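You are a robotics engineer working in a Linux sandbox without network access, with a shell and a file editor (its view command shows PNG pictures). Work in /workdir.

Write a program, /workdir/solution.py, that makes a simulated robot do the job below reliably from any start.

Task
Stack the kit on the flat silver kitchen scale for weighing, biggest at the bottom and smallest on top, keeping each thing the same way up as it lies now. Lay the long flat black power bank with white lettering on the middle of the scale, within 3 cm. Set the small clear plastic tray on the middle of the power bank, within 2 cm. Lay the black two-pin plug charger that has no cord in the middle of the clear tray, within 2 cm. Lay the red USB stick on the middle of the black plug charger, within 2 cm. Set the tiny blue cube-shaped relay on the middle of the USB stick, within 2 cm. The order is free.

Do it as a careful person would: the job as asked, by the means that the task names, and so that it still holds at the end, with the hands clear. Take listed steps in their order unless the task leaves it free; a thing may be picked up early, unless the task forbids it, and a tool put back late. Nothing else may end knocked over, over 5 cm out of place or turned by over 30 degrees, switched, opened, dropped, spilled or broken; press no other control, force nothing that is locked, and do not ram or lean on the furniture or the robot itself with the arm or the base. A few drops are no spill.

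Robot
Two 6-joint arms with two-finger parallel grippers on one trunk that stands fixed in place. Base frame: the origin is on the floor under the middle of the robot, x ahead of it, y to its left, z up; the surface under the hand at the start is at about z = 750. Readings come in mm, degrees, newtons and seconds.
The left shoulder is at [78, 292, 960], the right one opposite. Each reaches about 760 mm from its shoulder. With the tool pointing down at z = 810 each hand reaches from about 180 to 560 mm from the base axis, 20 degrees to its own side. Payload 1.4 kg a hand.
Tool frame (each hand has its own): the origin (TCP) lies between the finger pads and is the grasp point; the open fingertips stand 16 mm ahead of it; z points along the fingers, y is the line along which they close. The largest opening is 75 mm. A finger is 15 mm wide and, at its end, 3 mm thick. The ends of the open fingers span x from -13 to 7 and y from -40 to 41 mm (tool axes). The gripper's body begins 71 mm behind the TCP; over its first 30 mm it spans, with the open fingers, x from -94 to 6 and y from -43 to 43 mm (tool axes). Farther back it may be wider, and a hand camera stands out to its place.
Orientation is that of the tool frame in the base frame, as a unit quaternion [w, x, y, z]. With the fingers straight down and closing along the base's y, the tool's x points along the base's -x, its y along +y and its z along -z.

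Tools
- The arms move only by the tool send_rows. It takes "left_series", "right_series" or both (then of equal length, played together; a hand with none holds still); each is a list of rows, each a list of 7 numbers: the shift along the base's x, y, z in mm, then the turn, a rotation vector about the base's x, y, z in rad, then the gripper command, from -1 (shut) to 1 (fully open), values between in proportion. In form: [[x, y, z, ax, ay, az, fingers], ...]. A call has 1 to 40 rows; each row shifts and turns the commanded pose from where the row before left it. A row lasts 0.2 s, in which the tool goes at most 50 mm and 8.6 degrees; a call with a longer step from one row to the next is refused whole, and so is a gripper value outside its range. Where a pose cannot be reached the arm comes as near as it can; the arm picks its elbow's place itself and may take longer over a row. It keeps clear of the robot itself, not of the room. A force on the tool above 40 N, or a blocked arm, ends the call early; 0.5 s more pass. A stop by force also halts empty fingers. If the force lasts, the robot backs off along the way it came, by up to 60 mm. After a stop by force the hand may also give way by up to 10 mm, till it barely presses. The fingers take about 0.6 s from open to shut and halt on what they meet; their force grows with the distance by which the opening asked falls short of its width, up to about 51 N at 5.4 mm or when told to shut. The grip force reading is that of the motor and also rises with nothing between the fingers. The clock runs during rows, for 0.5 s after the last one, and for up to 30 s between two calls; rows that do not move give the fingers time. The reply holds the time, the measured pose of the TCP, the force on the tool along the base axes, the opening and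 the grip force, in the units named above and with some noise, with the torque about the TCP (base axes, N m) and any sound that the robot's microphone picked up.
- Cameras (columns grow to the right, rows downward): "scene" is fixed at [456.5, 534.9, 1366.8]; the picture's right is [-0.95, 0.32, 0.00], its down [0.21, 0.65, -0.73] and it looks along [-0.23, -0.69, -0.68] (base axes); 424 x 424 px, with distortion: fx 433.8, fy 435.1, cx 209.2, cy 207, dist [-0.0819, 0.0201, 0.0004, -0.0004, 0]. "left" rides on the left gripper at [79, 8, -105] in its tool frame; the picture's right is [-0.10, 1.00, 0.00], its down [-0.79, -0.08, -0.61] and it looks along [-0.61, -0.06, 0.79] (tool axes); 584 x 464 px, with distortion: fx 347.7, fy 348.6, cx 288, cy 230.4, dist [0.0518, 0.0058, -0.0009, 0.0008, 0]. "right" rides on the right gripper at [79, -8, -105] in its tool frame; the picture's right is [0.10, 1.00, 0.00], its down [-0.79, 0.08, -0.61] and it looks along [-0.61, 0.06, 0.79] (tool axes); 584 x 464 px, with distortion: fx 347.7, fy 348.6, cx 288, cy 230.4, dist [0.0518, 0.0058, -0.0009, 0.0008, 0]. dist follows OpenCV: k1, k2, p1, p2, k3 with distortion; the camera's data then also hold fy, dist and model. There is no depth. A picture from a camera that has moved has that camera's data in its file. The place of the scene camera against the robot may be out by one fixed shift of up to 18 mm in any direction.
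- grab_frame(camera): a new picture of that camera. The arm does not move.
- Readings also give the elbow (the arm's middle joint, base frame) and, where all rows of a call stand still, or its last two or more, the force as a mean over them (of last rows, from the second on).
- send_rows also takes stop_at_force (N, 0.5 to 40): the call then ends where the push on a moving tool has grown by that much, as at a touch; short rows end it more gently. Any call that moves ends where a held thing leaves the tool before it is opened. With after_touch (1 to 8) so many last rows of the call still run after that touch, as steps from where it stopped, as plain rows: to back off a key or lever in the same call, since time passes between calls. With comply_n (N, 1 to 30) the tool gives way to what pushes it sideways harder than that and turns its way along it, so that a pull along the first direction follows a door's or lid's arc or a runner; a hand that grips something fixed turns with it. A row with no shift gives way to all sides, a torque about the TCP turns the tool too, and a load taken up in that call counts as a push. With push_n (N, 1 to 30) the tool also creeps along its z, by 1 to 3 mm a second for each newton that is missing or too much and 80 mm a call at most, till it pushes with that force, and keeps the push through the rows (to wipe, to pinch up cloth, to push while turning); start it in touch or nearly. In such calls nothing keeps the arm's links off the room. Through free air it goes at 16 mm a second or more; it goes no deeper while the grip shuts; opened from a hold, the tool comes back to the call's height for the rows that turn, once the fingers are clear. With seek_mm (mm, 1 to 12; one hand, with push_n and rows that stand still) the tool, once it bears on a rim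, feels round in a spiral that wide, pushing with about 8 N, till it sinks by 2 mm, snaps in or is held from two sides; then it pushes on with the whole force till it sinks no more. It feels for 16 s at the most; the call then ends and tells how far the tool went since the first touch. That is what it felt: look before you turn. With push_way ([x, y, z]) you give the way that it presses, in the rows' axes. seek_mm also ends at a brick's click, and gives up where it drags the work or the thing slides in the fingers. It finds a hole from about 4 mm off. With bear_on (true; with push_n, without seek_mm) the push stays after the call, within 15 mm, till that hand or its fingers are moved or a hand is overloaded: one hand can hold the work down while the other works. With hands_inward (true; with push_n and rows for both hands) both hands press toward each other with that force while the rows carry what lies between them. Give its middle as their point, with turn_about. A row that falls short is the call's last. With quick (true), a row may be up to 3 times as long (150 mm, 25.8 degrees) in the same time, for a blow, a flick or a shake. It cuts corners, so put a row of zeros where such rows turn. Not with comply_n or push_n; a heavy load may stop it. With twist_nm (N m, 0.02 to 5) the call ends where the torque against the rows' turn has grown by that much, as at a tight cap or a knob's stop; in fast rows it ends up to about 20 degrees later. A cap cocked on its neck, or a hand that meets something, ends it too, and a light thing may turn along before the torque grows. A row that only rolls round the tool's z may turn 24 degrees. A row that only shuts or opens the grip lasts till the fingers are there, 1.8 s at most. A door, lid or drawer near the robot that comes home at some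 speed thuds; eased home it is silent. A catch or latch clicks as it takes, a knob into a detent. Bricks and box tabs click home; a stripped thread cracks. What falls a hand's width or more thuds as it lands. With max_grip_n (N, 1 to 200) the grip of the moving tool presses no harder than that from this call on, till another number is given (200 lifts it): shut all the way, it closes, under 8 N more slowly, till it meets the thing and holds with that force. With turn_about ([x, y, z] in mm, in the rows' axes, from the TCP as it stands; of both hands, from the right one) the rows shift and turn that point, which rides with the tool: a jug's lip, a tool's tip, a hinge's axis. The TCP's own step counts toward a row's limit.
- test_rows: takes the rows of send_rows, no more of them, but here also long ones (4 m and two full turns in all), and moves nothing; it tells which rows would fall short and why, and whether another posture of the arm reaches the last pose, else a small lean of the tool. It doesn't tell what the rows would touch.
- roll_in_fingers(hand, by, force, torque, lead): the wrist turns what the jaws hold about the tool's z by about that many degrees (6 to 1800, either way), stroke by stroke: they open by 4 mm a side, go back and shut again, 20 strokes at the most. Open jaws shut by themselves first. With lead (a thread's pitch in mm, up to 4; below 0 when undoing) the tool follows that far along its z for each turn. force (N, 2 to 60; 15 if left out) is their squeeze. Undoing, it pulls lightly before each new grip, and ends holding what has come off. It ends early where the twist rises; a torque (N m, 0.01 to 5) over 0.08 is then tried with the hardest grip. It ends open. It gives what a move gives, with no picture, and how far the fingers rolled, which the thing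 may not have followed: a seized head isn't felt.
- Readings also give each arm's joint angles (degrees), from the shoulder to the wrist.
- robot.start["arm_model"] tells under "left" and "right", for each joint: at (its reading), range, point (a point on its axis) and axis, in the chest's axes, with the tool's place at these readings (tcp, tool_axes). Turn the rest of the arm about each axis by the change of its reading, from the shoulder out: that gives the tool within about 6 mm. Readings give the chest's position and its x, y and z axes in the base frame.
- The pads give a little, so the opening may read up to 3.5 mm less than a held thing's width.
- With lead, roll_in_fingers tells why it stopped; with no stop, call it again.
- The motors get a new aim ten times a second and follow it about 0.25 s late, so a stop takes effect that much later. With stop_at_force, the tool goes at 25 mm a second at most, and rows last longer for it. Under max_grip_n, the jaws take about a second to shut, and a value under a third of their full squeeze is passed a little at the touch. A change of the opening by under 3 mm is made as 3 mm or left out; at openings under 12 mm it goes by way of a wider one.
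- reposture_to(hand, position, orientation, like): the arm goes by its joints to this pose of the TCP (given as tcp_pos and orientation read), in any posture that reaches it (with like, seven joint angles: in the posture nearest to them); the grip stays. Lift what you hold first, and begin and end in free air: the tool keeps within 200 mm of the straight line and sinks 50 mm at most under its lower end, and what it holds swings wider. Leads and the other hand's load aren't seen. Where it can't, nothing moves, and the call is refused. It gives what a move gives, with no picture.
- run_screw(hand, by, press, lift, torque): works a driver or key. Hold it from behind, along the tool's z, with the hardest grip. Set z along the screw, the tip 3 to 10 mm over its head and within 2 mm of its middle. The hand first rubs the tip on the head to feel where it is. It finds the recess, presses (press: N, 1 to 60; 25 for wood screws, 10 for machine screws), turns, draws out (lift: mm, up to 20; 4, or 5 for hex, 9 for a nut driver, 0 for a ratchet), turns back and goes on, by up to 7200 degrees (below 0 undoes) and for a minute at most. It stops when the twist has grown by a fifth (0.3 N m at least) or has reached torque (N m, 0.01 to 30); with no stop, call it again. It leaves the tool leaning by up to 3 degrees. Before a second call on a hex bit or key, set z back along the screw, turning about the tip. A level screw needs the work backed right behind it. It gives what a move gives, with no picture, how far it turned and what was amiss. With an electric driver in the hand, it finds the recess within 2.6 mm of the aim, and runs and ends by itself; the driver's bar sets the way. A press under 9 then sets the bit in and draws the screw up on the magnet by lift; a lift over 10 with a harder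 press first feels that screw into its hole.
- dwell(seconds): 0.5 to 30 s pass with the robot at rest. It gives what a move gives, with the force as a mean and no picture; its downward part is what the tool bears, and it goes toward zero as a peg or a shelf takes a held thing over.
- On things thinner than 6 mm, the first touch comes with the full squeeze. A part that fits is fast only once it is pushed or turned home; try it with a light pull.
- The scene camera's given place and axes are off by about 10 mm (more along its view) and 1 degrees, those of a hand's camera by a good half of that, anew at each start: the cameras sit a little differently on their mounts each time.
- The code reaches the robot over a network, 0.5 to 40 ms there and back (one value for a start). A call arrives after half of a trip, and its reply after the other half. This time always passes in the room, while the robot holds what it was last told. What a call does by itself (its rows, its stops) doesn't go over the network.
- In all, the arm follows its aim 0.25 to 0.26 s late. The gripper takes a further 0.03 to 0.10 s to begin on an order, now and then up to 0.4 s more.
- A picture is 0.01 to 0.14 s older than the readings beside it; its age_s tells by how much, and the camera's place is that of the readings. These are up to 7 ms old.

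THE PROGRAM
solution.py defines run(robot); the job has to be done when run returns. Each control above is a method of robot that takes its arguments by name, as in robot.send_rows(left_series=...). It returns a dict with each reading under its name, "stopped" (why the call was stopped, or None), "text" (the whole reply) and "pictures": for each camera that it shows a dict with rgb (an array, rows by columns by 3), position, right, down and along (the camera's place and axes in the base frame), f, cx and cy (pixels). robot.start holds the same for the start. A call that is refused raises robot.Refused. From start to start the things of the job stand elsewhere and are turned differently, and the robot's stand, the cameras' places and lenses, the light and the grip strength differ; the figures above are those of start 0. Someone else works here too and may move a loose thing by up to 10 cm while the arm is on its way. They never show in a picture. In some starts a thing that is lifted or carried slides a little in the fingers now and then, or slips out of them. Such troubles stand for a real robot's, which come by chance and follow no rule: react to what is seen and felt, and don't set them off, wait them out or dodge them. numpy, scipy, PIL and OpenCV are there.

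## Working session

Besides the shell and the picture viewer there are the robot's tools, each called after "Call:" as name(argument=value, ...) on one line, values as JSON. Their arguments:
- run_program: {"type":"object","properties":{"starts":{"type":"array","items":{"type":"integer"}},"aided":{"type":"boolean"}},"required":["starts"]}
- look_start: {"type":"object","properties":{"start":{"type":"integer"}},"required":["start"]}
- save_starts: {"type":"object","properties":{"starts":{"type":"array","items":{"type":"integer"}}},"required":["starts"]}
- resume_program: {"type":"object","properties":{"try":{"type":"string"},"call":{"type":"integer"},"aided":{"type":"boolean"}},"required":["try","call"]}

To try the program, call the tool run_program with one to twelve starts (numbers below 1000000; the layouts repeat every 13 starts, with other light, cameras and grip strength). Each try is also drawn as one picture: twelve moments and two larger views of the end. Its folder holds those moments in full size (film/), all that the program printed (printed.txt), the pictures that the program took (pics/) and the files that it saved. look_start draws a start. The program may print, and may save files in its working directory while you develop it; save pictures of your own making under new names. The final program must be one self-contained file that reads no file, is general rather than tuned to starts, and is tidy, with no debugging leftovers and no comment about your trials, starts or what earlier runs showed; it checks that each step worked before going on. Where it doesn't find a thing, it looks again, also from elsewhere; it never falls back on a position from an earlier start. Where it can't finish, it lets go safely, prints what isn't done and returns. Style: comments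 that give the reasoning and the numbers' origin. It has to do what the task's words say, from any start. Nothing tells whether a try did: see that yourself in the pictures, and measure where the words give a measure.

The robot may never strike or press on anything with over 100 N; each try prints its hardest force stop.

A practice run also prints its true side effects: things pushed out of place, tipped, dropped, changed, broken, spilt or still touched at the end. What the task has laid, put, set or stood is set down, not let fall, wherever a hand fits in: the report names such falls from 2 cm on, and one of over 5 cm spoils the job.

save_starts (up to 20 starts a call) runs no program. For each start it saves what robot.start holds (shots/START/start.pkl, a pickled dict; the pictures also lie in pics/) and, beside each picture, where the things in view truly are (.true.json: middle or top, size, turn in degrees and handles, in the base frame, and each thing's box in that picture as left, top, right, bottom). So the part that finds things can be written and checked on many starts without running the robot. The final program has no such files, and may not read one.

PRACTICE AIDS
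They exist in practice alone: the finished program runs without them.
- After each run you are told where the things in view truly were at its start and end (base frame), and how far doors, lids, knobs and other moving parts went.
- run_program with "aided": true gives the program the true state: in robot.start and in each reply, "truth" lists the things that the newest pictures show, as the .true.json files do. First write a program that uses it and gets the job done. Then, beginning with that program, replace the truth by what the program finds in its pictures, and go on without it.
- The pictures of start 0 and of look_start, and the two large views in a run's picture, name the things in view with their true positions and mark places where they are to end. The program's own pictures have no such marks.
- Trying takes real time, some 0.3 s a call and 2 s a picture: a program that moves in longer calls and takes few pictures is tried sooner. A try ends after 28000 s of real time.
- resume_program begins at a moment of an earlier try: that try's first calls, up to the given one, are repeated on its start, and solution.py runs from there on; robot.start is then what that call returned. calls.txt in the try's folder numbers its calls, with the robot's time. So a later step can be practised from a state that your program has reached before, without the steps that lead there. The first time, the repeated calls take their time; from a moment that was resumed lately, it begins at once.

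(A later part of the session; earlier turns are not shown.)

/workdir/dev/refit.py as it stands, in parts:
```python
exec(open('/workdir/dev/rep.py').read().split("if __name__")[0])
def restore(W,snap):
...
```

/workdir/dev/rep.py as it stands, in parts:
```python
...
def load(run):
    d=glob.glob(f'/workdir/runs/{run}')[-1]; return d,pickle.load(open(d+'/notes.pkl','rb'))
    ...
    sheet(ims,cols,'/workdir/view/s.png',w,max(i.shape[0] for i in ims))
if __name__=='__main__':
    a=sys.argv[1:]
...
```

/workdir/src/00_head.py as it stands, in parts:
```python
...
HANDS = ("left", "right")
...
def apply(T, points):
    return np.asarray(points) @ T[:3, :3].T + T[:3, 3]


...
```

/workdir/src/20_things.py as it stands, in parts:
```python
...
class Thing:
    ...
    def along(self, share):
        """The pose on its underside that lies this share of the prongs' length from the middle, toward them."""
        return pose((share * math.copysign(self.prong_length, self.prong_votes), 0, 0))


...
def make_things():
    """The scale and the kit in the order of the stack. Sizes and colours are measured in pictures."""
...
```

Call:
run_program(starts=[21,25,26,2,4,6], aided=true)

```text
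start 21: the program ran to its end; ended at 116 s after 44 calls; force stops 0; side effects: none; picture: runs/010_start21/film.png
truly, at the start (base frame, mm): power bank middle [380.0, -40.0, 758.0], turned -90.0 degrees; kitchen scale middle [380.0, -220.0, 759.0], turned -90.0 degrees; small clear tray middle [440.0, 100.0, 762.0], turned -90.0 degrees; plug charger middle [320.0, 80.0, 762.0], turned -90.0 degrees; usb stick middle [300.0, 190.0, 754.0], turned -90.0 degrees; relay middle [410.0, 210.0, 758.0], turned -90.0 degrees; kitchen scale tare button middle [294.0, -275.0, 769.0], slid to -0.0 (shut 0.0, open 2.0); wide clear box lid middle [375.0, 481.0, 928.0], turned -89.0 degrees; keypad double zero key middle [544.0, 252.0, 770.0], slid to -0.0 (shut 0.0, open 3.0); wide clear box middle [375.0, 481.0, 850.0], turned -89.0 degrees; keypad dot key middle [544.0, 271.0, 770.0], slid to -0.0 (shut 0.0, open 3.0); pliers middle [550.0, 125.0, 758.0], turned -76.0 degrees; keypad zero key middle [544.0, 300.0, 770.0], slid to -0.0 (shut 0.0, open 3.0); keypad ok key middle [563.0, 253.0, 770.0], slid to -0.0 (shut 0.0, open 3.0); keypad three key middle [563.0, 272.0, 770.0], slid to -0.0 (shut 0.0, open 3.0); keypad two key middle [563.0, 291.0, 770.0], slid to -0.0 (shut 0.0, open 3.0)
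truly, at the end (base frame, mm): power bank middle [295.0, 6.0, 758.0], turned -90.0 degrees; kitchen scale middle [380.0, -220.0, 759.0], turned -90.0 degrees; small clear tray middle [440.0, 100.0, 762.0], turned -90.0 degrees; plug charger middle [320.0, 80.0, 762.0], turned -90.0 degrees; usb stick middle [300.0, 190.0, 754.0], turned -90.0 degrees; relay middle [410.0, 210.0, 758.0], turned -90.0 degrees; wide clear box lid middle [375.0, 481.0, 928.0], turned -89.0 degrees; kitchen scale tare button middle [294.0, -275.0, 769.0], slid to -0.0 (shut 0.0, open 2.0); wide clear box middle [375.0, 481.0, 850.0], turned -89.0 degrees; down arrow key middle [543.0, 352.0, 770.0], slid to -0.0 (shut 0.0, open 3.0); forward arrow key middle [543.0, 333.0, 770.0], slid to -0.0 (shut 0.0, open 3.0); keypad zero key middle [544.0, 300.0, 770.0], slid to -0.0 (shut 0.0, open 3.0); keypad dot key middle [544.0, 271.0, 770.0], slid to -0.0 (shut 0.0, open 3.0); keypad double zero key middle [544.0, 252.0, 770.0], slid to -0.0 (shut 0.0, open 3.0); up arrow key middle [562.0, 352.0, 770.0], slid to -0.0 (shut 0.0, open 3.0); keypad one key middle [562.0, 310.0, 770.0], slid to -0.0 (shut 0.0, open 3.0)
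truly, parts that move: kitchen scale tare button slides from 0 (shut) to 2 (open) mm: -0 at the start, -0 to -0 on the way, -0 at the end; keypad double zero key slides from 0 (shut) to 3 (open) mm: -0 at the start, -0 to -0 on the way, -0 at the end; keypad dot key slides from 0 (shut) to 3 (open) mm: -0 at the start, -0 to -0 on the way, -0 at the end; keypad zero key slides from 0 (shut) to 3 (open) mm: -0 at the start, -0 to -0 on the way, -0 at the end; keypad ok key slides from 0 (shut) to 3 (open) mm: -0 at the start, -0 to -0 on the way, -0 at the end; keypad three key slides from 0 (shut) to 3 (open) mm: -0 at the start, -0 to -0 on the way, -0 at the end; keypad two key slides from 0 (shut) to 3 (open) mm: -0 at the start, -0 to -0 on the way, -0 at the end; charger switch turns from 0 (shut) to 40 (open) degrees: -0 at the start, -0 to -0 on the way, -0 at the end
Trouble: the right arm stopped: stopped in row 6 (right hand): the held thing left the tool; the commanded pose is now the measured one
Trouble: the power bank lies otherwise than was planned for
Trouble: the power bank lies otherwise than was planned for
Trouble: neither arm can take the power bank from where it lies
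Trouble: neither arm can take the power bank from where it lies
Trouble: neither arm can take the power bank from where it lies
Trouble: neither arm can take the power bank from where it lies
Trouble: neither arm can take the power bank from where it lies
Trouble: neither arm can take the power bank from where it lies
Trouble: neither arm can take the power bank from where it lies
Trouble: neither arm can take the power bank from where it lies
Trouble: neither arm can take the power bank from where it lies
Not done: the power bank does not lie on the middle of the kitchen scale.
Not done: the clear tray does not lie on the middle of the power bank.
Not done: the plug charger does not lie on the middle of the clear tray.
Not done: the USB stick does not lie on the middle of the plug charger.
Not done: the relay does not lie on the middle of the USB stick.

start 25: the program ran to its end; ended at 274 s after 160 calls; force stops 0; side effects: none; picture: runs/010_start25/film.png
truly, at the start (base frame, mm): power bank middle [411.0, -225.0, 758.0], turned -90.0 degrees; kitchen scale middle [406.0, -465.0, 759.0], turned 8.0 degrees; small clear tray middle [428.0, 8.0, 762.0], turned -90.0 degrees; plug charger middle [299.0, -115.0, 762.0], turned -90.0 degrees; usb stick middle [324.0, -39.0, 754.0], turned -90.0 degrees; relay middle [470.0, 166.0, 758.0], turned -6.0 degrees; test button middle [627.0, -289.0, 769.0], slid to -0.0 (shut 0.0, open 3.0); cell tester middle [632.0, -268.0, 764.0], turned -81.0 degrees; rechargeable cell middle [617.0, -177.0, 761.0], turned -106.0 degrees; cell charger middle [625.0, -385.0, 764.0], turned -95.0 degrees; rechargeable cell middle [624.0, -153.0, 761.0], turned -100.0 degrees; cell tray middle [626.0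, -139.0, 755.0], turned -101.0 degrees; rechargeable cell middle [625.0, -124.0, 761.0], turned -104.0 degrees; kitchen scale tare button middle [472.0, -543.0, 769.0], slid to -0.0 (shut 0.0, open 2.0); rechargeable cell middle [637.0, -101.0, 761.0], turned -97.0 degrees; wide clear box lid middle [425.0, 381.0, 928.0], turned -89.0 degrees
truly, at the end (base frame, mm): power bank middle [406.0, -467.0, 776.0], turned -172.0 degrees; kitchen scale middle [406.0, -465.0, 759.0], turned 8.0 degrees; small clear tray middle [408.0, -468.0, 796.0], turned 97.0 degrees; plug charger middle [410.0, -475.0, 800.0], turned -84.0 degrees; usb stick middle [409.0, -470.0, 816.0], turned 97.0 degrees; relay middle [470.0, 166.0, 758.0], turned -6.0 degrees; wide clear box lid middle [425.0, 381.0, 928.0], turned -89.0 degrees; wide clear box middle [425.0, 381.0, 850.0], turned -89.0 degrees; long light string middle [461.0, 529.0, 964.0]; short light string middle [383.0, 619.0, 964.0]; narrow clear box lid middle [420.0, 609.0, 928.0], turned -89.0 degrees; narrow clear box middle [420.0, 609.0, 850.0], turned -89.0 degrees; kitchen scale tare button middle [472.0, -543.0, 769.0], slid to -0.0 (shut 0.0, open 2.0)
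truly, parts that move: test button slides from 0 (shut) to 3 (open) mm: -0 at the start, -0 to -0 on the way, -0 at the end; kitchen scale tare button slides from 0 (shut) to 2 (open) mm: -0 at the start, -0 to -0 on the way, -0 at the end; keypad zero key slides from 0 (shut) to 3 (open) mm: -0 at the start, -0 to -0 on the way, -0 at the end; keypad dot key slides from 0 (shut) to 3 (open) mm: -0 at the start, -0 to -0 on the way, -0 at the end; keypad double zero key slides from 0 (shut) to 3 (open) mm: -0 at the start, -0 to -0 on the way, -0 at the end; keypad two key slides from 0 (shut) to 3 (open) mm: -0 at the start, -0 to -0 on the way, -0 at the end; keypad three key slides from 0 (shut) to 3 (open) mm: -0 at the start, -0 to -0 on the way, -0 at the end; keypad ok key slides from 0 (shut) to 3 (open) mm: -0 at the start, -0 to -0 on the way, -0 at the end
Trouble: the left arm has no free way
Trouble: the left arm has no free way
Trouble: the left arm has no free way
Trouble: the left arm has no free way
Trouble: the left arm has no free way
Trouble: the left arm has no free way
Trouble: the left arm has no free way
Trouble: the left arm has no free way
Trouble: the left arm has no free way
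Trouble: the left arm has no free way
Trouble: the left arm has no free way
Trouble: the left arm has no free way
Not done: the relay does not lie on the middle of the USB stick.

start 26: the program ran to its end; ended at 580 s after 373 calls; force stops 0; side effects: none; picture: runs/010_start26/film.png
truly, at the start (base frame, mm): power bank middle [430.0, -40.0, 758.0], turned -90.0 degrees; kitchen scale middle [430.0, -220.0, 759.0], turned -90.0 degrees; small clear tray middle [490.0, 100.0, 762.0], turned -90.0 degrees; plug charger middle [370.0, 80.0, 762.0], turned -90.0 degrees; usb stick middle [350.0, 190.0, 754.0], turned -90.0 degrees; relay middle [460.0, 210.0, 758.0], turned -90.0 degrees; kitchen scale tare button middle [344.0, -275.0, 769.0], slid to -0.0 (shut 0.0, open 2.0); circuit board middle [605.0, -545.0, 762.0], turned -86.0 degrees; steel dish middle [632.0, -420.0, 766.0], turned -90.0 degrees; wide clear box lid middle [425.0, 481.0, 928.0], turned -89.0 degrees; cell charger middle [625.0, -285.0, 764.0], turned -95.0 degrees; charger switch middle [660.0, -322.0, 774.0], turned to -0.0 degrees (shut 0.0, open 40.0); wide clear box middle [425.0, 481.0, 850.0], turned -89.0 degrees; circuit board middle [715.0, -525.0, 762.0], turned -103.0 degrees; keypad double zero key middle [594.0, 252.0, 770.0], slid to -0.0 (shut 0.0, open 3.0); pliers middle [600.0, 125.0, 758.0], turned -76.0 degrees
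truly, at the end (base frame, mm): power bank middle [431.0, -222.0, 776.0], turned 180.0 degrees; kitchen scale middle [430.0, -220.0, 759.0], turned -90.0 degrees; small clear tray middle [431.0, -221.0, 796.0], turned -91.0 degrees; plug charger middle [432.0, -224.0, 800.0], turned -91.0 degrees; usb stick middle [432.0, -223.0, 816.0], turned -91.0 degrees; relay middle [432.0, -219.0, 829.0], turned -91.0 degrees; wide clear box lid middle [425.0, 481.0, 928.0], turned -89.0 degrees; kitchen scale tare button middle [344.0, -275.0, 769.0], slid to -0.0 (shut 0.0, open 2.0); wide clear box middle [425.0, 481.0, 850.0], turned -89.0 degrees
truly, parts that move: kitchen scale tare button slides from 0 (shut) to 2 (open) mm: -0 at the start, -0 to -0 on the way, -0 at the end; charger switch turns from 0 (shut) to 40 (open) degrees: -0 at the start, -0 to -0 on the way, -0 at the end; keypad double zero key slides from 0 (shut) to 3 (open) mm: -0 at the start, -0 to -0 on the way, -0 at the end; test button slides from 0 (shut) to 3 (open) mm: -0 at the start, -0 to -0 on the way, -0 at the end; keypad dot key slides from 0 (shut) to 3 (open) mm: -0 at the start, -0 to -0 on the way, -0 at the end; keypad zero key slides from 0 (shut) to 3 (open) mm: -0 at the start, -0 to -0 on the way, -0 at the end; keypad ok key slides from 0 (shut) to 3 (open) mm: -0 at the start, -0 to -0 on the way, -0 at the end; keypad three key slides from 0 (shut) to 3 (open) mm: -0 at the start, -0 to -0 on the way, -0 at the end
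Trouble: the plug charger does not go down onto its place
Trouble: the USB stick is not where it was

start 2: the program ran to its end; ended at 1459 s after 1150 calls; force stops 0; side effects: none; picture: runs/010_start2/film.png
truly, at the start (base frame, mm): power bank middle [529.0, 56.0, 758.0], turned -90.0 degrees; kitchen scale middle [447.0, -156.0, 759.0], turned -41.0 degrees; small clear tray middle [488.0, 214.0, 762.0], turned -90.0 degrees; plug charger middle [371.0, 106.0, 762.0], turned -90.0 degrees; usb stick middle [403.0, 270.0, 754.0], turned -90.0 degrees; relay middle [427.0, 424.0, 758.0], turned -88.0 degrees; wide clear box lid middle [475.0, 581.0, 928.0], turned -89.0 degrees; kitchen scale tare button middle [433.0, -257.0, 769.0], slid to -0.0 (shut 0.0, open 2.0); wide clear box middle [475.0, 581.0, 850.0], turned -89.0 degrees; keypad dot key middle [644.0, 371.0, 770.0], slid to -0.0 (shut 0.0, open 3.0); keypad zero key middle [644.0, 400.0, 770.0], slid to -0.0 (shut 0.0, open 3.0); keypad double zero key middle [644.0, 352.0, 770.0], slid to -0.0 (shut 0.0, open 3.0); circuit board middle [655.0, -445.0, 762.0], turned -86.0 degrees; forward arrow key middle [643.0, 433.0, 770.0], slid to -0.0 (shut 0.0, open 3.0); down arrow key middle [643.0, 452.0, 770.0], slid to -0.0 (shut 0.0, open 3.0); back arrow key middle [642.0, 471.0, 770.0], slid to -0.0 (shut 0.0, open 3.0)
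truly, at the end (base frame, mm): power bank middle [450.0, -154.0, 776.0], turned -41.0 degrees; kitchen scale middle [447.0, -156.0, 759.0], turned -41.0 degrees; small clear tray middle [466.0, -166.0, 796.0], turned -134.0 degrees; plug charger middle [547.0, -248.0, 762.0], turned -135.0 degrees; usb stick middle [403.0, 270.0, 754.0], turned -90.0 degrees; relay middle [427.0, 424.0, 758.0], turned -88.0 degrees; wide clear box lid middle [475.0, 581.0, 928.0], turned -89.0 degrees; kitchen scale tare button middle [433.0, -257.0, 769.0], slid to -0.0 (shut 0.0, open 2.0); wide clear box middle [475.0, 581.0, 850.0], turned -89.0 degrees
truly, parts that move: kitchen scale tare button slides from 0 (shut) to 2 (open) mm: -0 at the start, -0 to -0 on the way, -0 at the end; keypad dot key slides from 0 (shut) to 3 (open) mm: -0 at the start, -0 to -0 on the way, -0 at the end; keypad zero key slides from 0 (shut) to 3 (open) mm: -0 at the start, -0 to -0 on the way, -0 at the end; keypad double zero key slides from 0 (shut) to 3 (open) mm: -0 at the start, -0 to -0 on the way, -0 at the end; forward arrow key slides from 0 (shut) to 3 (open) mm: -0 at the start, -0 to -0 on the way, -0 at the end; down arrow key slides from 0 (shut) to 3 (open) mm: -0 at the start, -0 to -0 on the way, -0 at the end; back arrow key slides from 0 (shut) to 3 (open) mm: -0 at the start, -0 to -0 on the way, -0 at the end; second charger bay spring contact slides from 0 (shut) to 2 (open) mm: -0 at the start, -0 to -0 on the way, -0 at the end
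Trouble: the plug charger lies otherwise than was planned for
Trouble: the plug charger does not go down onto its place
Trouble: the plug charger does not go down onto its place
Trouble: the plug charger does not go down onto its place
Trouble: the plug charger does not go down onto its place
Trouble: the plug charger does not go down onto its place
Trouble: the plug charger does not go down onto its place
Trouble: the plug charger does not go down onto its place
Trouble: the plug charger does not go down onto its place
Trouble: the plug charger does not go down onto its place
Trouble: the plug charger does not go down onto its place
Trouble: the plug charger does not go down onto its place
Not done: the plug charger does not lie on the middle of the clear tray.
Not done: the USB stick does not lie on the middle of the plug charger.
Not done: the relay does not lie on the middle of the USB stick.

start 4: the program ran to its end; ended at 1017 s after 689 calls; force stops 0; side effects: box large lid is still touched; picture: runs/010_start4/film.png
truly, at the start (base frame, mm): power bank middle [407.0, -112.0, 758.0], turned -90.0 degrees; kitchen scale middle [398.0, -256.0, 759.0], turned 97.0 degrees; small clear tray middle [441.0, 145.0, 762.0], turned -90.0 degrees; plug charger middle [300.0, 112.0, 762.0], turned -90.0 degrees; usb stick middle [420.0, 314.0, 754.0], turned -90.0 degrees; relay middle [432.0, 367.0, 758.0], turned -159.0 degrees; wide clear box lid middle [425.0, 531.0, 928.0], turned -89.0 degrees; keypad double zero key middle [594.0, 302.0, 770.0], slid to -0.0 (shut 0.0, open 3.0); keypad dot key middle [594.0, 321.0, 770.0], slid to -0.0 (shut 0.0, open 3.0); wide clear box middle [425.0, 531.0, 850.0], turned -89.0 degrees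; keypad zero key middle [594.0, 350.0, 770.0], slid to -0.0 (shut 0.0, open 3.0); forward arrow key middle [593.0, 383.0, 770.0], slid to -0.0 (shut 0.0, open 3.0); keypad ok key middle [613.0, 303.0, 770.0], slid to -0.0 (shut 0.0, open 3.0); keypad three key middle [613.0, 322.0, 770.0], slid to -0.0 (shut 0.0, open 3.0); keypad two key middle [613.0, 341.0, 770.0], slid to -0.0 (shut 0.0, open 3.0); down arrow key middle [593.0, 402.0, 770.0], slid to -0.0 (shut 0.0, open 3.0)
truly, at the end (base frame, mm): power bank middle [401.0, -255.0, 776.0], turned -83.0 degrees; kitchen scale middle [398.0, -256.0, 759.0], turned 97.0 degrees; small clear tray middle [403.0, -256.0, 796.0], turned -174.0 degrees; plug charger middle [407.0, -258.0, 800.0], turned 7.0 degrees; usb stick middle [400.0, -256.0, 816.0], turned -174.0 degrees; relay middle [432.0, 367.0, 758.0], turned -159.0 degrees; wide clear box lid middle [431.0, 540.0, 928.0], turned -88.0 degrees; wide clear box middle [430.0, 538.0, 850.0], turned -88.0 degrees; down arrow key middle [593.0, 402.0, 770.0], slid to -0.0 (shut 0.0, open 3.0); back arrow key middle [592.0, 421.0, 770.0], slid to -0.0 (shut 0.0, open 3.0); forward arrow key middle [593.0, 383.0, 770.0], slid to -0.0 (shut 0.0, open 3.0); second ctrl key middle [592.0, 447.0, 770.0], slid to -0.0 (shut 0.0, open 3.0); keypad zero key middle [594.0, 350.0, 770.0], slid to -0.0 (shut 0.0, open 3.0); menu key middle [591.0, 471.0, 770.0], slid to -0.0 (shut 0.0, open 3.0); up arrow key middle [612.0, 402.0, 770.0], slid to -0.0 (shut 0.0, open 3.0); keypad dot key middle [594.0, 321.0, 770.0], slid to -0.0 (shut 0.0, open 3.0)
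truly, parts that move: keypad double zero key slides from 0 (shut) to 3 (open) mm: -0 at the start, -0 to -0 on the way, -0 at the end; keypad dot key slides from 0 (shut) to 3 (open) mm: -0 at the start, -0 to -0 on the way, -0 at the end; keypad zero key slides from 0 (shut) to 3 (open) mm: -0 at the start, -0 to -0 on the way, -0 at the end; forward arrow key slides from 0 (shut) to 3 (open) mm: -0 at the start, -0 to -0 on the way, -0 at the end; keypad ok key slides from 0 (shut) to 3 (open) mm: -0 at the start, -0 to -0 on the way, -0 at the end; keypad three key slides from 0 (shut) to 3 (open) mm: -0 at the start, -0 to -0 on the way, -0 at the end; keypad two key slides from 0 (shut) to 3 (open) mm: -0 at the start, -0 to -0 on the way, -0 at the end; down arrow key slides from 0 (shut) to 3 (open) mm: -0 at the start, -0 to -0 on the way, -0 at the end
Trouble: the plug charger does not go down onto its place
Trouble: the plug charger does not go down onto its place
Trouble: the plug charger does not go down onto its place
Trouble: the right arm stopped: stopped in row 5 (right hand): the held thing left the tool; the commanded pose is now the measured one
Trouble: the plug charger does not go down onto its place
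Trouble: the plug charger does not go down onto its place
Trouble: the relay is not where it was
Trouble: the left arm refused a move: row 1 steps farther than a row can; nothing moved
Trouble: the left arm refused a move: row 1 steps farther than a row can; nothing moved
Trouble: the left arm refused a move: row 1 steps farther than a row can; nothing moved
Trouble: the left arm refused a move: row 1 steps farther than a row can; nothing moved
Trouble: the left arm refused a move: row 1 steps farther than a row can; nothing moved
~~^^^^^^^^^^^^^^^^^^^^^^^^^^^^^^^^^^^^^^^
  File "solution.py", line 926, in follow
    self._lead_through(np.array([np.interp(stations, along, path[:, j]) for j in range(6)]).T)
    ~~~~~~~~~~~~~~~~~~^^^^^^^^^^^^^^^^^^^^^^^^^^^^^^^^^^^^^^^^^^^^^^^^^^^^^^^^^^^^^^^^^^^^^^^^
  File "solution.py", line 911, in _lead_through
    self._send(commands, 1)
    ~~~~~~~~~~^^^^^^^^^^^^^
  File "solution.py", line 898, in _send
    raise Trouble(f"the {self.hand} arm refused a move: {refusal}") from refusal
<run_path>.Trouble: the left arm refused a move: row 1 steps farther than a row can; nothing moved

start 6: the program ran to its end; ended at 583 s after 360 calls; force stops 0; side effects: none; picture: runs/010_start6/film.png
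truly, at the start (base frame, mm): power bank middle [517.0, 69.0, 758.0], turned -90.0 degrees; kitchen scale middle [451.0, -206.0, 759.0], turned 7.0 degrees; small clear tray middle [557.0, 197.0, 762.0], turned -90.0 degrees; plug charger middle [396.0, 90.0, 762.0], turned -90.0 degrees; usb stick middle [454.0, 345.0, 754.0], turned -90.0 degrees; relay middle [629.0, 247.0, 758.0], turned 58.0 degrees; wide clear box lid middle [525.0, 531.0, 928.0], turned -89.0 degrees; wide clear box middle [525.0, 531.0, 850.0], turned -89.0 degrees; kitchen scale tare button middle [516.0, -285.0, 769.0], slid to -0.0 (shut 0.0, open 2.0); keypad double zero key middle [694.0, 302.0, 770.0], slid to -0.0 (shut 0.0, open 3.0); keypad dot key middle [694.0, 321.0, 770.0], slid to -0.0 (shut 0.0, open 3.0); keypad zero key middle [694.0, 350.0, 770.0], slid to -0.0 (shut 0.0, open 3.0); forward arrow key middle [693.0, 383.0, 770.0], slid to -0.0 (shut 0.0, open 3.0); down arrow key middle [693.0, 402.0, 770.0], slid to -0.0 (shut 0.0, open 3.0); back arrow key middle [692.0, 421.0, 770.0], slid to -0.0 (shut 0.0, open 3.0); keypad ok key middle [713.0, 302.0, 770.0], slid to -0.0 (shut 0.0, open 3.0)
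truly, at the end (base frame, mm): power bank middle [452.0, -205.0, 776.0], turned 7.0 degrees; kitchen scale middle [451.0, -206.0, 759.0], turned 7.0 degrees; small clear tray middle [452.0, -206.0, 796.0], turned -83.0 degrees; plug charger middle [454.0, -209.0, 800.0], turned -82.0 degrees; usb stick middle [455.0, -210.0, 816.0], turned -82.0 degrees; relay middle [454.0, -208.0, 829.0], turned 98.0 degrees; wide clear box lid middle [525.0, 531.0, 928.0], turned -89.0 degrees; kitchen scale tare button middle [516.0, -285.0, 769.0], slid to -0.0 (shut 0.0, open 2.0); wide clear box middle [525.0, 531.0, 850.0], turned -89.0 degrees
truly, parts that move: kitchen scale tare button slides from 0 (shut) to 2 (open) mm: -0 at the start, -0 to -0 on the way, -0 at the end; keypad double zero key slides from 0 (shut) to 3 (open) mm: -0 at the start, -0 to -0 on the way, -0 at the end; keypad dot key slides from 0 (shut) to 3 (open) mm: -0 at the start, -0 to -0 on the way, -0 at the end; keypad zero key slides from 0 (shut) to 3 (open) mm: -0 at the start, -0 to -0 on the way, -0 at the end; forward arrow key slides from 0 (shut) to 3 (open) mm: -0 at the start, -0 to -0 on the way, -0 at the end; down arrow key slides from 0 (shut) to 3 (open) mm: -0 at the start, -0 to -0 on the way, -0 at the end; back arrow key slides from 0 (shut) to 3 (open) mm: -0 at the start, -0 to -0 on the way, -0 at the end; keypad ok key slides from 0 (shut) to 3 (open) mm: -0 at the start, -0 to -0 on the way, -0 at the end
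Trouble: the power bank is not where it was
Trouble: the power bank is not where it was
Trouble: the left arm has no free way
```

```bash
cd /workdir && export OMP_NUM_THREADS=1 && python dev/rep.py 010_start21,010_start26,010_start6 22 999; python dev/rep.py 010_start2 100 330;  python dev/rep.py 010_start4 600 700
```

```text
== 010_start21[23 pl6/3] w75.0 s0:0.8 [26 ] s3:1.2 [31 ] s1:0.9 w67.6 TROUBLE(34 the right arm stopped: stopped in row 6 (right hand): the held thing left the tool; the commanded pose is now the measured one) w74.9 w74.9 [39 pl8/9] adopt-po 
39 PLAN po r t0 l0 ->ki(381,-220) [41 po0/8 pl5/4] adopt-po TROUBLE(41 the power bank lies otherwise than was planned for) 
41 PLAN po r t0 l0 ->ki(381,-220) [43 po0/7] adopt-po TROUBLE(43 the power bank lies otherwise than was planned for) TROUBLE(43 neither arm can take the power bank from where it lies) TROUBLE(43 neither arm can take the power bank from where it lies) TROUBLE(43 neither arm can take the power bank from where it lies) TROUBLE(43 neither arm can take the power bank from where it lies) TROUBLE(43 neither arm can take the power bank from where it lies) TROUBLE(43 neither arm can take the power bank from where it lies) TROUBLE(43 neither arm can take the power bank from where it lies) TROUBLE(43 neither arm can take the power bank from where it lies) TROUBLE(43 neither arm can take the power bank from where it lies) END 44 cpu44
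== 010_start26adopt-pl adopt-re 
22 PLAN po r t0 l0 ->ki(426,-220) [24 po9/7] w74.9 s2:0.4 [29 po9/7] s1:0.8 [32 po9/5] s4:0.9 w67.7 [39 po9/4] || [41 po9/4] s2:1.0 [45 po9/4] s1:0.4 [48 po9/4] s4:1.5 w74.9 w74.9 [56 po9/7] 
56 PLAN cl l t0 l0 ->(370,-40) [59 cl9/9] w64.1 s1:0.7 [63 cl8/9] s5:1.3 [70 cl7/9] s3:0.4 w49.7 [76 cl8/6] || MOVED-cl [78 cl8/6] s1:1.1 [81 cl8/6] s2:0.8 [85 cl8/6] s4:2.3 w60.5 w74.5 [93 cl9/9] 
93 PLAN cl r t0 l0 ->po(429,-221) [96 cl9/9] w64.1 s0:0.7 [99 cl9/9] s2:0.7 [103 cl8/9] s1:0.7 w49.7 [107 cl8/6] || MOVED-cl [109 cl8/6] s0:1.0 [111 cl7/6] s1:1.1 [114 cl7/6] s2:0.6 w60.8 w74.9 [120 cl8/9] 
120 PLAN pl r t6 l0 ->cl(429,-214) [122 pl8/9] w56.9 s1:1.1 [126 pl9/9 re6/3] s0:1.0 [128 pl9/9 US6/4] s1:0.8 w42.5 [132 pl9/6] || [134 pl9/6] s1:0.8 [137 pl9/6] s0:0.9 [139 pl9/6] s4:3.6 s6:1.1 [151 pl9/6] s1:0.4 [154 pl9/6] s4:3.9 s4:0.7 [164 pl9/6] s1:0.6 [167 pl9/6] s4:3.6 TROUBLE(171 the plug charger does not go down onto its place) [173 pl9/6] s5:0.8 [180 pl9/6] s0:0.9 [182 pl9/6] s4:1.2 w53.3 w74.9 [190 pl9/9] 
190 PLAN pl r t0 l0 ->cl(429,-214) [192 pl9/9] w56.9 s2:0.9 [197 pl9/9] s0:0.5 [199 pl9/9] s2:0.7 w42.5 [204 pl9/6] || [206 pl9/6] s1:0.7 [209 pl9/6] s0:0.9 [211 cl6/7 pl8/6] s4:3.5 s3:1.1 [220 pl9/6] s1:0.6 [223 cl6/7 pl9/6] s4:3.4 w53.3 w74.9 [231 pl8/9] 
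231 PLAN US l t0 l0 ->(410,20) [234 US9/9] w32.0 s0:0.9 [237 US0/9] TROUBLE(237 the USB stick is not where it was) w32.0 w74.5 [242 po6/2] adopt-US 
242 PLAN US l t-18 l0 ->(390,0) [244 US9/9] w32.0 s0:0.9 [247 US8/9] s0:0.7 [249 US9/9] s1:0.5 w17.6 [253 US9/4] || [255 US9/4] s1:1.0 [258 US9/4] s2:0.9 [262 US9/4] s4:1.8 w28.4 w74.9 [270 US9/9] 
270 PLAN US r t0 l0 ->pl(430,-215) [273 US9/9] w31.7 s0:0.8 [276 US9/9] s0:0.7 [278 US8/9] s4:0.8 w17.6 [285 US8/4] || [287 US8/4] s1:1.1 [290 pl6/6 US8/4] s0:0.7 [292 pl6/6 US9/4] s4:1.9 w28.4 w74.9 [300 US9/9] 
300 PLAN re l t0 l0 ->(410,20) [303 re9/9] w29.2 s7:1.1 [313 re9/9] s0:1.2 [315 re9/9] s3:0.9 w15.1 [321 re9/3] || [323 re9/3] s1:1.0 [326 re9/3] s0:0.8 [328 re9/3] s4:1.2 w26.3 w74.9 [336 re9/9] 
336 PLAN re r t0 l0 ->US(429,-221) [339 re9/9] w29.2 s2:1.1 [344 re9/9] s0:0.7 [346 re9/9] s6:0.7 w15.1 [355 re9/3] || [357 pl5/7 re9/3] s1:0.9 [360 pl6/6 re9/3] s2:0.9 [364 pl6/6 re9/3] s4:1.5 w25.9 w74.9 [372 pl6/8 re9/9] END 373 cpu79
== 010_start6[22 ] adopt-pl adopt-re 
23 PLAN po l t12 l0 ->(470,0) [25 po9/5] w75.0 s4:1.1 [32 po0/6] TROUBLE(32 the power bank is not where it was) w75.0 w75.0 [37 ] [39 US6/7] adopt-po 
39 PLAN po r t12 l0 ->ki(445,-202) [42 po0/5 cl0/3] TROUBLE(42 the power bank is not where it was) [44 pl2/9 US2/9] adopt-pl adopt-US adopt-po-NO [46 pl4/3 US0/9] adopt-US adopt-po 
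46 PLAN po r t12 l0 ->ki(445,-203) [48 po4/6] adopt-po w75.0 s8:10.8 [59 po9/7] s6:0.9 [67 po9/6] s8:1.6 w67.6 [78 po9/6] || [80 po9/6] s3:0.7 [85 po9/6] s0:1.1 [87 po9/6] s3:0.8 w75.0 w75.0 [94 po9/6 pl2/4] 
94 PLAN cl l t0 l0 ->(450,0) [97 cl9/9] w64.0 s2:0.9 [102 cl9/9] s1:0.9 [105 cl8/9] s1:0.8 w49.7 [109 cl8/6] || TROUBLE(109 the left arm has no free way) [111 cl8/6] s1:0.8 [114 cl8/6] s0:1.0 [116 cl8/6] s4:1.6 w60.7 w74.8 [124 cl9/9] 
124 PLAN cl l t0 l0 ->(450,0) [126 cl9/9] w63.7 s1:1.0 [130 cl8/9] s2:0.8 [134 cl8/9] s3:0.4 w49.7 [140 cl8/6] || [143 cl8/6 pl5/6] s2:1.0 [147 cl8/6 pl5/5] s3:0.6 [152 cl8/6 pl5/4] s4:2.2 w60.7 w74.8 [160 cl9/9 pl2/9] adopt-pl 
160 PLAN cl r t6 l0 ->po(446,-202) [163 cl9/9] w64.0 s3:0.4 [169 cl8/9] s0:1.0 [171 cl8/9] s2:0.5 w49.7 [176 cl8/6] || [178 cl8/7] s0:1.1 [180 cl8/6] s1:1.0 [183 cl7/6] s4:1.3 w60.7 w74.8 [191 cl8/9] 
191 PLAN pl r t12 l0 ->cl(445,-197) [193 pl9/9] w56.7 s0:0.8 [196 pl9/9] s1:0.9 [199 pl9/9] s7:0.4 w42.1 [209 pl9/6] || [211 cl4/7 pl9/7] MOVED-cl [211 ] s1:1.2 [214 pl9/7] s1:0.9 [217 cl6/7 pl9/7] s4:3.2 w53.0 w75.0 [225 cl6/9 pl7/9] 
225 PLAN US l t-12 l18 ->(410,0) [228 US9/9] w32.0 s1:0.6 [232 US9/9] s0:1.2 [234 US8/9] s8:1.0 w17.8 [245 US9/5] || [247 US9/5] s2:1.0 [251 US9/5] s0:1.1 [253 US9/5] s4:1.4 w28.9 w75.0 [261 US9/9] 
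261 PLAN US r t0 l0 ->pl(450,-198) [264 US9/9] w32.2 s1:1.1 [268 US9/9] s0:0.4 [270 US8/9] s4:0.6 w17.6 [277 US9/5] || [279 pl5/6 US9/5] s0:1.0 [281 pl4/6 US9/5] MOVED-pl [281 ] s0:0.2 [283 US9/5] s1:0.9 w28.5 w75.0 [288 pl6/8 US9/9] 
288 PLAN re l t24 l0 ->(410,0) [291 re9/9] w33.5 s3:0.6 [297 re9/9] s0:1.2 [299 re9/9] s8:1.6 w18.5 [310 re9/5] || [312 re9/5] s3:0.8 [317 re9/5] s0:1.1 [319 re9/5] s4:1.5 w29.4 w75.0 [327 cl6/9 re9/9] 
327 PLAN re r t0 l0 ->US(449,-205) [330 re9/9] w29.6 s0:0.9 [333 re9/9] s6:0.8 [341 re9/9] s0:0.6 w15.1 [344 re9/3] || [346 re9/3] s2:0.9 [350 re9/3] s1:1.2 [353 re9/3] s2:0.8 w26.1 w74.8 [359 re9/9] END 360 cpu87
== 010_start2s4:0.9 [103 ] s2:0.3 [107 ] s5:0.6 w49.7 [115 ] || [117 ] s3:0.8 [122 cl6/6] s0:0.5 [124 ] s4:1.4 w60.5 w74.5 [132 ] 
132 PLAN pl r t12 l0 ->cl(446,-149) [134 pl9/9] w56.7 s8:4.8 [145 pl0/9 US6/6] adopt-pl TROUBLE(145 the plug charger lies otherwise than was planned for) w56.7 w74.5 
148 PLAN pl r t6 l0 ->cl(446,-149) [150 po6/2 pl9/9] w56.7 s8:1.8 [161 pl9/9] s0:1.2 [163 pl9/9] s6:0.9 w42.3 [172 pl9/6] || [174 po6/8 cl5/7 pl9/6] s4:0.6 [180 cl3/7 pl9/6] MOVED-cl [180 ] s8:1.5 [190 pl9/6] s4:4.3 s6:1.0 [202 pl9/6] s8:1.3 [212 pl9/6] s4:4.3 s4:1.0 [222 pl9/6] s2:1.2 [226 pl9/6] s4:4.6 TROUBLE(230 the plug charger does not go down onto its place) [232 pl9/6] s8:3.5 [242 pl9/6] s7:0.8 [251 pl9/6] s4:1.3 w53.5 w74.9 [259 pl9/9] 
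259 PLAN pl r t6 l0 ->cl(449,-151) [261 pl9/9] w57.0 s0:0.9 [264 pl9/9] s8:2.5 [274 pl9/9] s1:0.6 w42.3 [278 pl9/6] || [280 cl6/7 pl9/7] s1:0.5 [283 pl9/7] s6:1.1 [291 pl9/7] s4:4.5 s5:0.3 [302 pl9/7] s0:1.1 [304 pl9/7] s4:4.6 s4:1.0 [314 pl9/7] s2:1.1 [318 cl6/7 pl9/7] s4:4.2 TROUBLE(322 the plug charger does not go down onto its place) [324 pl9/6] 
== 010_start4[601 ] w56.8 s1:0.5 [605 ] s0:1.1 [607 ] s1:0.9 w42.2 [611 ] || [613 ] s0:0.6 [615 ] s1:0.5 [618 po6/7 cl6/8] s4:2.7 w53.5 w74.9 [626 cl6/9] 
626 PLAN US l t24 l0 ->(390,0) [629 US9/9] w32.0 s2:1.0 [634 US8/9] s1:0.6 [637 US7/9] s2:0.6 w17.2 [642 US8/5] || [644 po0/3 US8/5] s0:0.8 [646 US9/5] s0:0.9 [648 US9/5] s1:0.8 w28.1 w74.9 [653 po3/4 US8/9] MOVED-po [653 ] 
653 PLAN US r t0 l0 ->pl(397,-252) [656 US9/9] w32.3 s1:0.4 [660 US9/9] s0:0.5 [662 US8/9] s1:0.7 w17.5 [666 US8/4] || [668 cl6/7 pl5/7 US9/4] s0:1.0 [670 cl5/7 pl6/7 US8/4] s0:1.2 [672 cl4/7 pl5/6 US9/4] MOVED-cl [672 ] s4:3.4 w28.4 w74.9 [680 cl6/9 pl4/8 US9/9] MOVED-pl [680 ] 
680 PLAN re l t24 l24 ->(390,0) [683 ] TROUBLE(683 the relay is not where it was) TROUBLE(683 the left arm refused a move: row 1 steps farther than a row can; nothing moved) TROUBLE(683 the left arm refused a move: row 1 steps farther than a row can; nothing moved) TROUBLE(683 the left arm refused a move: row 1 steps farther than a row can; nothing moved) TROUBLE(683 the left arm refused a move: row 1 steps farther than a row can; nothing moved) TROUBLE(683 the left arm refused a move: row 1 steps farther than a row can; nothing moved) END 683 cpu153
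```

```bash
cd /workdir && export OMP_NUM_THREADS=1 && cat > dev/tl.py <<'E'
exec(open('/workdir/dev/rep.py').read().split("if __name__")[0])
def timeline(run,first=0,last=10**9,names=None):
    d,N=load(run); prev={}; out=[]
    for n in N:
        if n['kind']!='fit' or not first<=n['call']<=last: continue
        for i,(name,t) in enumerate(n['truth'].items()):
            if not t or t['call']!=n['call'] or names and name[:2] not in names: continue
            held=n['after']['things'][i][0] in HANDS; cur=np.r_[t['centre'],t['yaw'],t['tilt']]
            F=n['after']['frames'].get(name); th=make_things()[i]; th.prong_votes=n['after']['things'][i][2]
            e=None if F is None else apply(F@th.along(.5),(0,0,th.size[2]/2))-t['centre']
            if names or (not held and (name not in prev or np.abs(cur-prev[name]).max()>2.5)):
                if names or name in prev: out.append('%d %s%s(%d,%d,%d y%d t%d)%s'%(n['call'],name[:2],'*'*held,*cur,'' if e is None else 'e'+str(e.round().astype(int)).replace('  ',' ')))
                prev[name]=cur
    print(run,'; '.join(out))
if __name__=='__main__':
    a=sys.argv[1:]
    for r in a[0].split(','): timeline(r,*map(int,a[1:3]),*a[3:])
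E
python dev/tl.py 010_start21,010_start26,010_start6,010_start25; python dev/tl.py 010_start6 0 70 po; python dev/tl.py 010_start2 0 330; python dev/rep.py p 010_start6 "[25,32,39,42,44,46,48,59,67]" "cols=3,w=500"
```

```text
010_start21 41 po(331,-15,758 y-89 t0)e[ 47 -28  0]; 43 po(295,6,758 y-90 t0)e[ 39 -23  0]
010_start26 56 po(431,-222,776 y180 t0)e[-3 1 0]; 93 cl(375,-41,762 y-136 t0)e[-4 -1 0]; 120 cl(431,-221,796 y-91 t0)e[-2 0 0]; 190 pl(441,-78,762 y0 t0)e[-2 -2 0]; 231 pl(432,-223,800 y-91 t0)e[-2 0 -2]; 237 US(407,261,754 y-75 t0)e[-62 -72  1]; 270 US(389,-4,754 y-136 t0)e[-3 -1 1]; 300 US(432,-223,816 y-91 t0)e[-2 0 -1]; 336 re(416,20,758 y134 t0)e[-5 0 0]; 372 re(432,-219,829 y-91 t0)e[-3 -1 -1]
010_start6 32 po(515,-13,758 y-91 t0)e[-2 86 0]; 94 po(451,-205,776 y7 t0)e[-5 3 0]; 124 cl(553,196,762 y-90 t0)e[-2 4 0]; 160 cl(454,-5,762 y45 t0)e[-3 5 0]; 191 cl(452,-206,796 y-83 t0)e[-6 3 0]; 225 pl(454,-209,800 y-82 t0)e[-3 3 -2]; 261 US(414,-12,754 y-89 t0)e[-4 5 1]; 288 US(455,-210,816 y-82 t0)e[-5 2 2]; 327 re(416,-6,758 y0 t0)e[-5 5 0]; 359 re(454,-208,829 y98 t0)e[-6 2 0]
010_start25 50 po(406,-467,776 y-172 t0)e[-3 -1 0]; 80 cl(408,-468,796 y98 t0)e[-3 0 1]; 108 pl(410,-475,800 y-84 t0)e[-4 -1 -2]; 158 US(409,-470,816 y97 t0)e[-3 -2 -1]
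010_start6 7 po(517,69,758 y-90 t0)e[-4 3 0]; 9 po(517,69,758 y-90 t0)e[-3 4 0]; 11 po(517,69,758 y-90 t0)e[-3 4 0]; 13 po(517,69,758 y-90 t0)e[-4 4 0]; 16 po(517,69,758 y-90 t0)e[-4 4 0]; 18 po(517,69,758 y-90 t0)e[-4 4 0]; 20 po(517,69,758 y-90 t0)e[-4 4 0]; 22 po(517,69,758 y-90 t0)e[-4 4 0]; 25 po(517,69,758 y-90 t0)e[-4 4 0]; 32 po(515,-13,758 y-91 t0)e[-2 86 0]; 37 po(515,-13,758 y-91 t0); 39 po(515,-13,758 y-91 t0); 42 po(515,-13,758 y-91 t0)e[-5 3 0]; 44 po(515,-13,758 y-91 t0); 46 po(515,-13,758 y-91 t0); 48 po(515,-13,758 y-91 t0)e[-4 2 0]; 59 po(515,-13,758 y-91 t0)e[-2 9 0]; 67 po(515,-13,758 y-91 t0)e[-2 8 0]
010_start2 59 po(449,-155,776 y-41 t0)e[-4 -1 0]; 93 cl(414,20,762 y-135 t0)e[-4 -1 0]; 132 cl(448,-156,796 y-131 t0)e[-6 2 0]; 145 pl(382,49,762 y-94 t0)e[-15 57  0]; 259 pl(547,-247,762 y-135 t0)e[-4 0 0]
```

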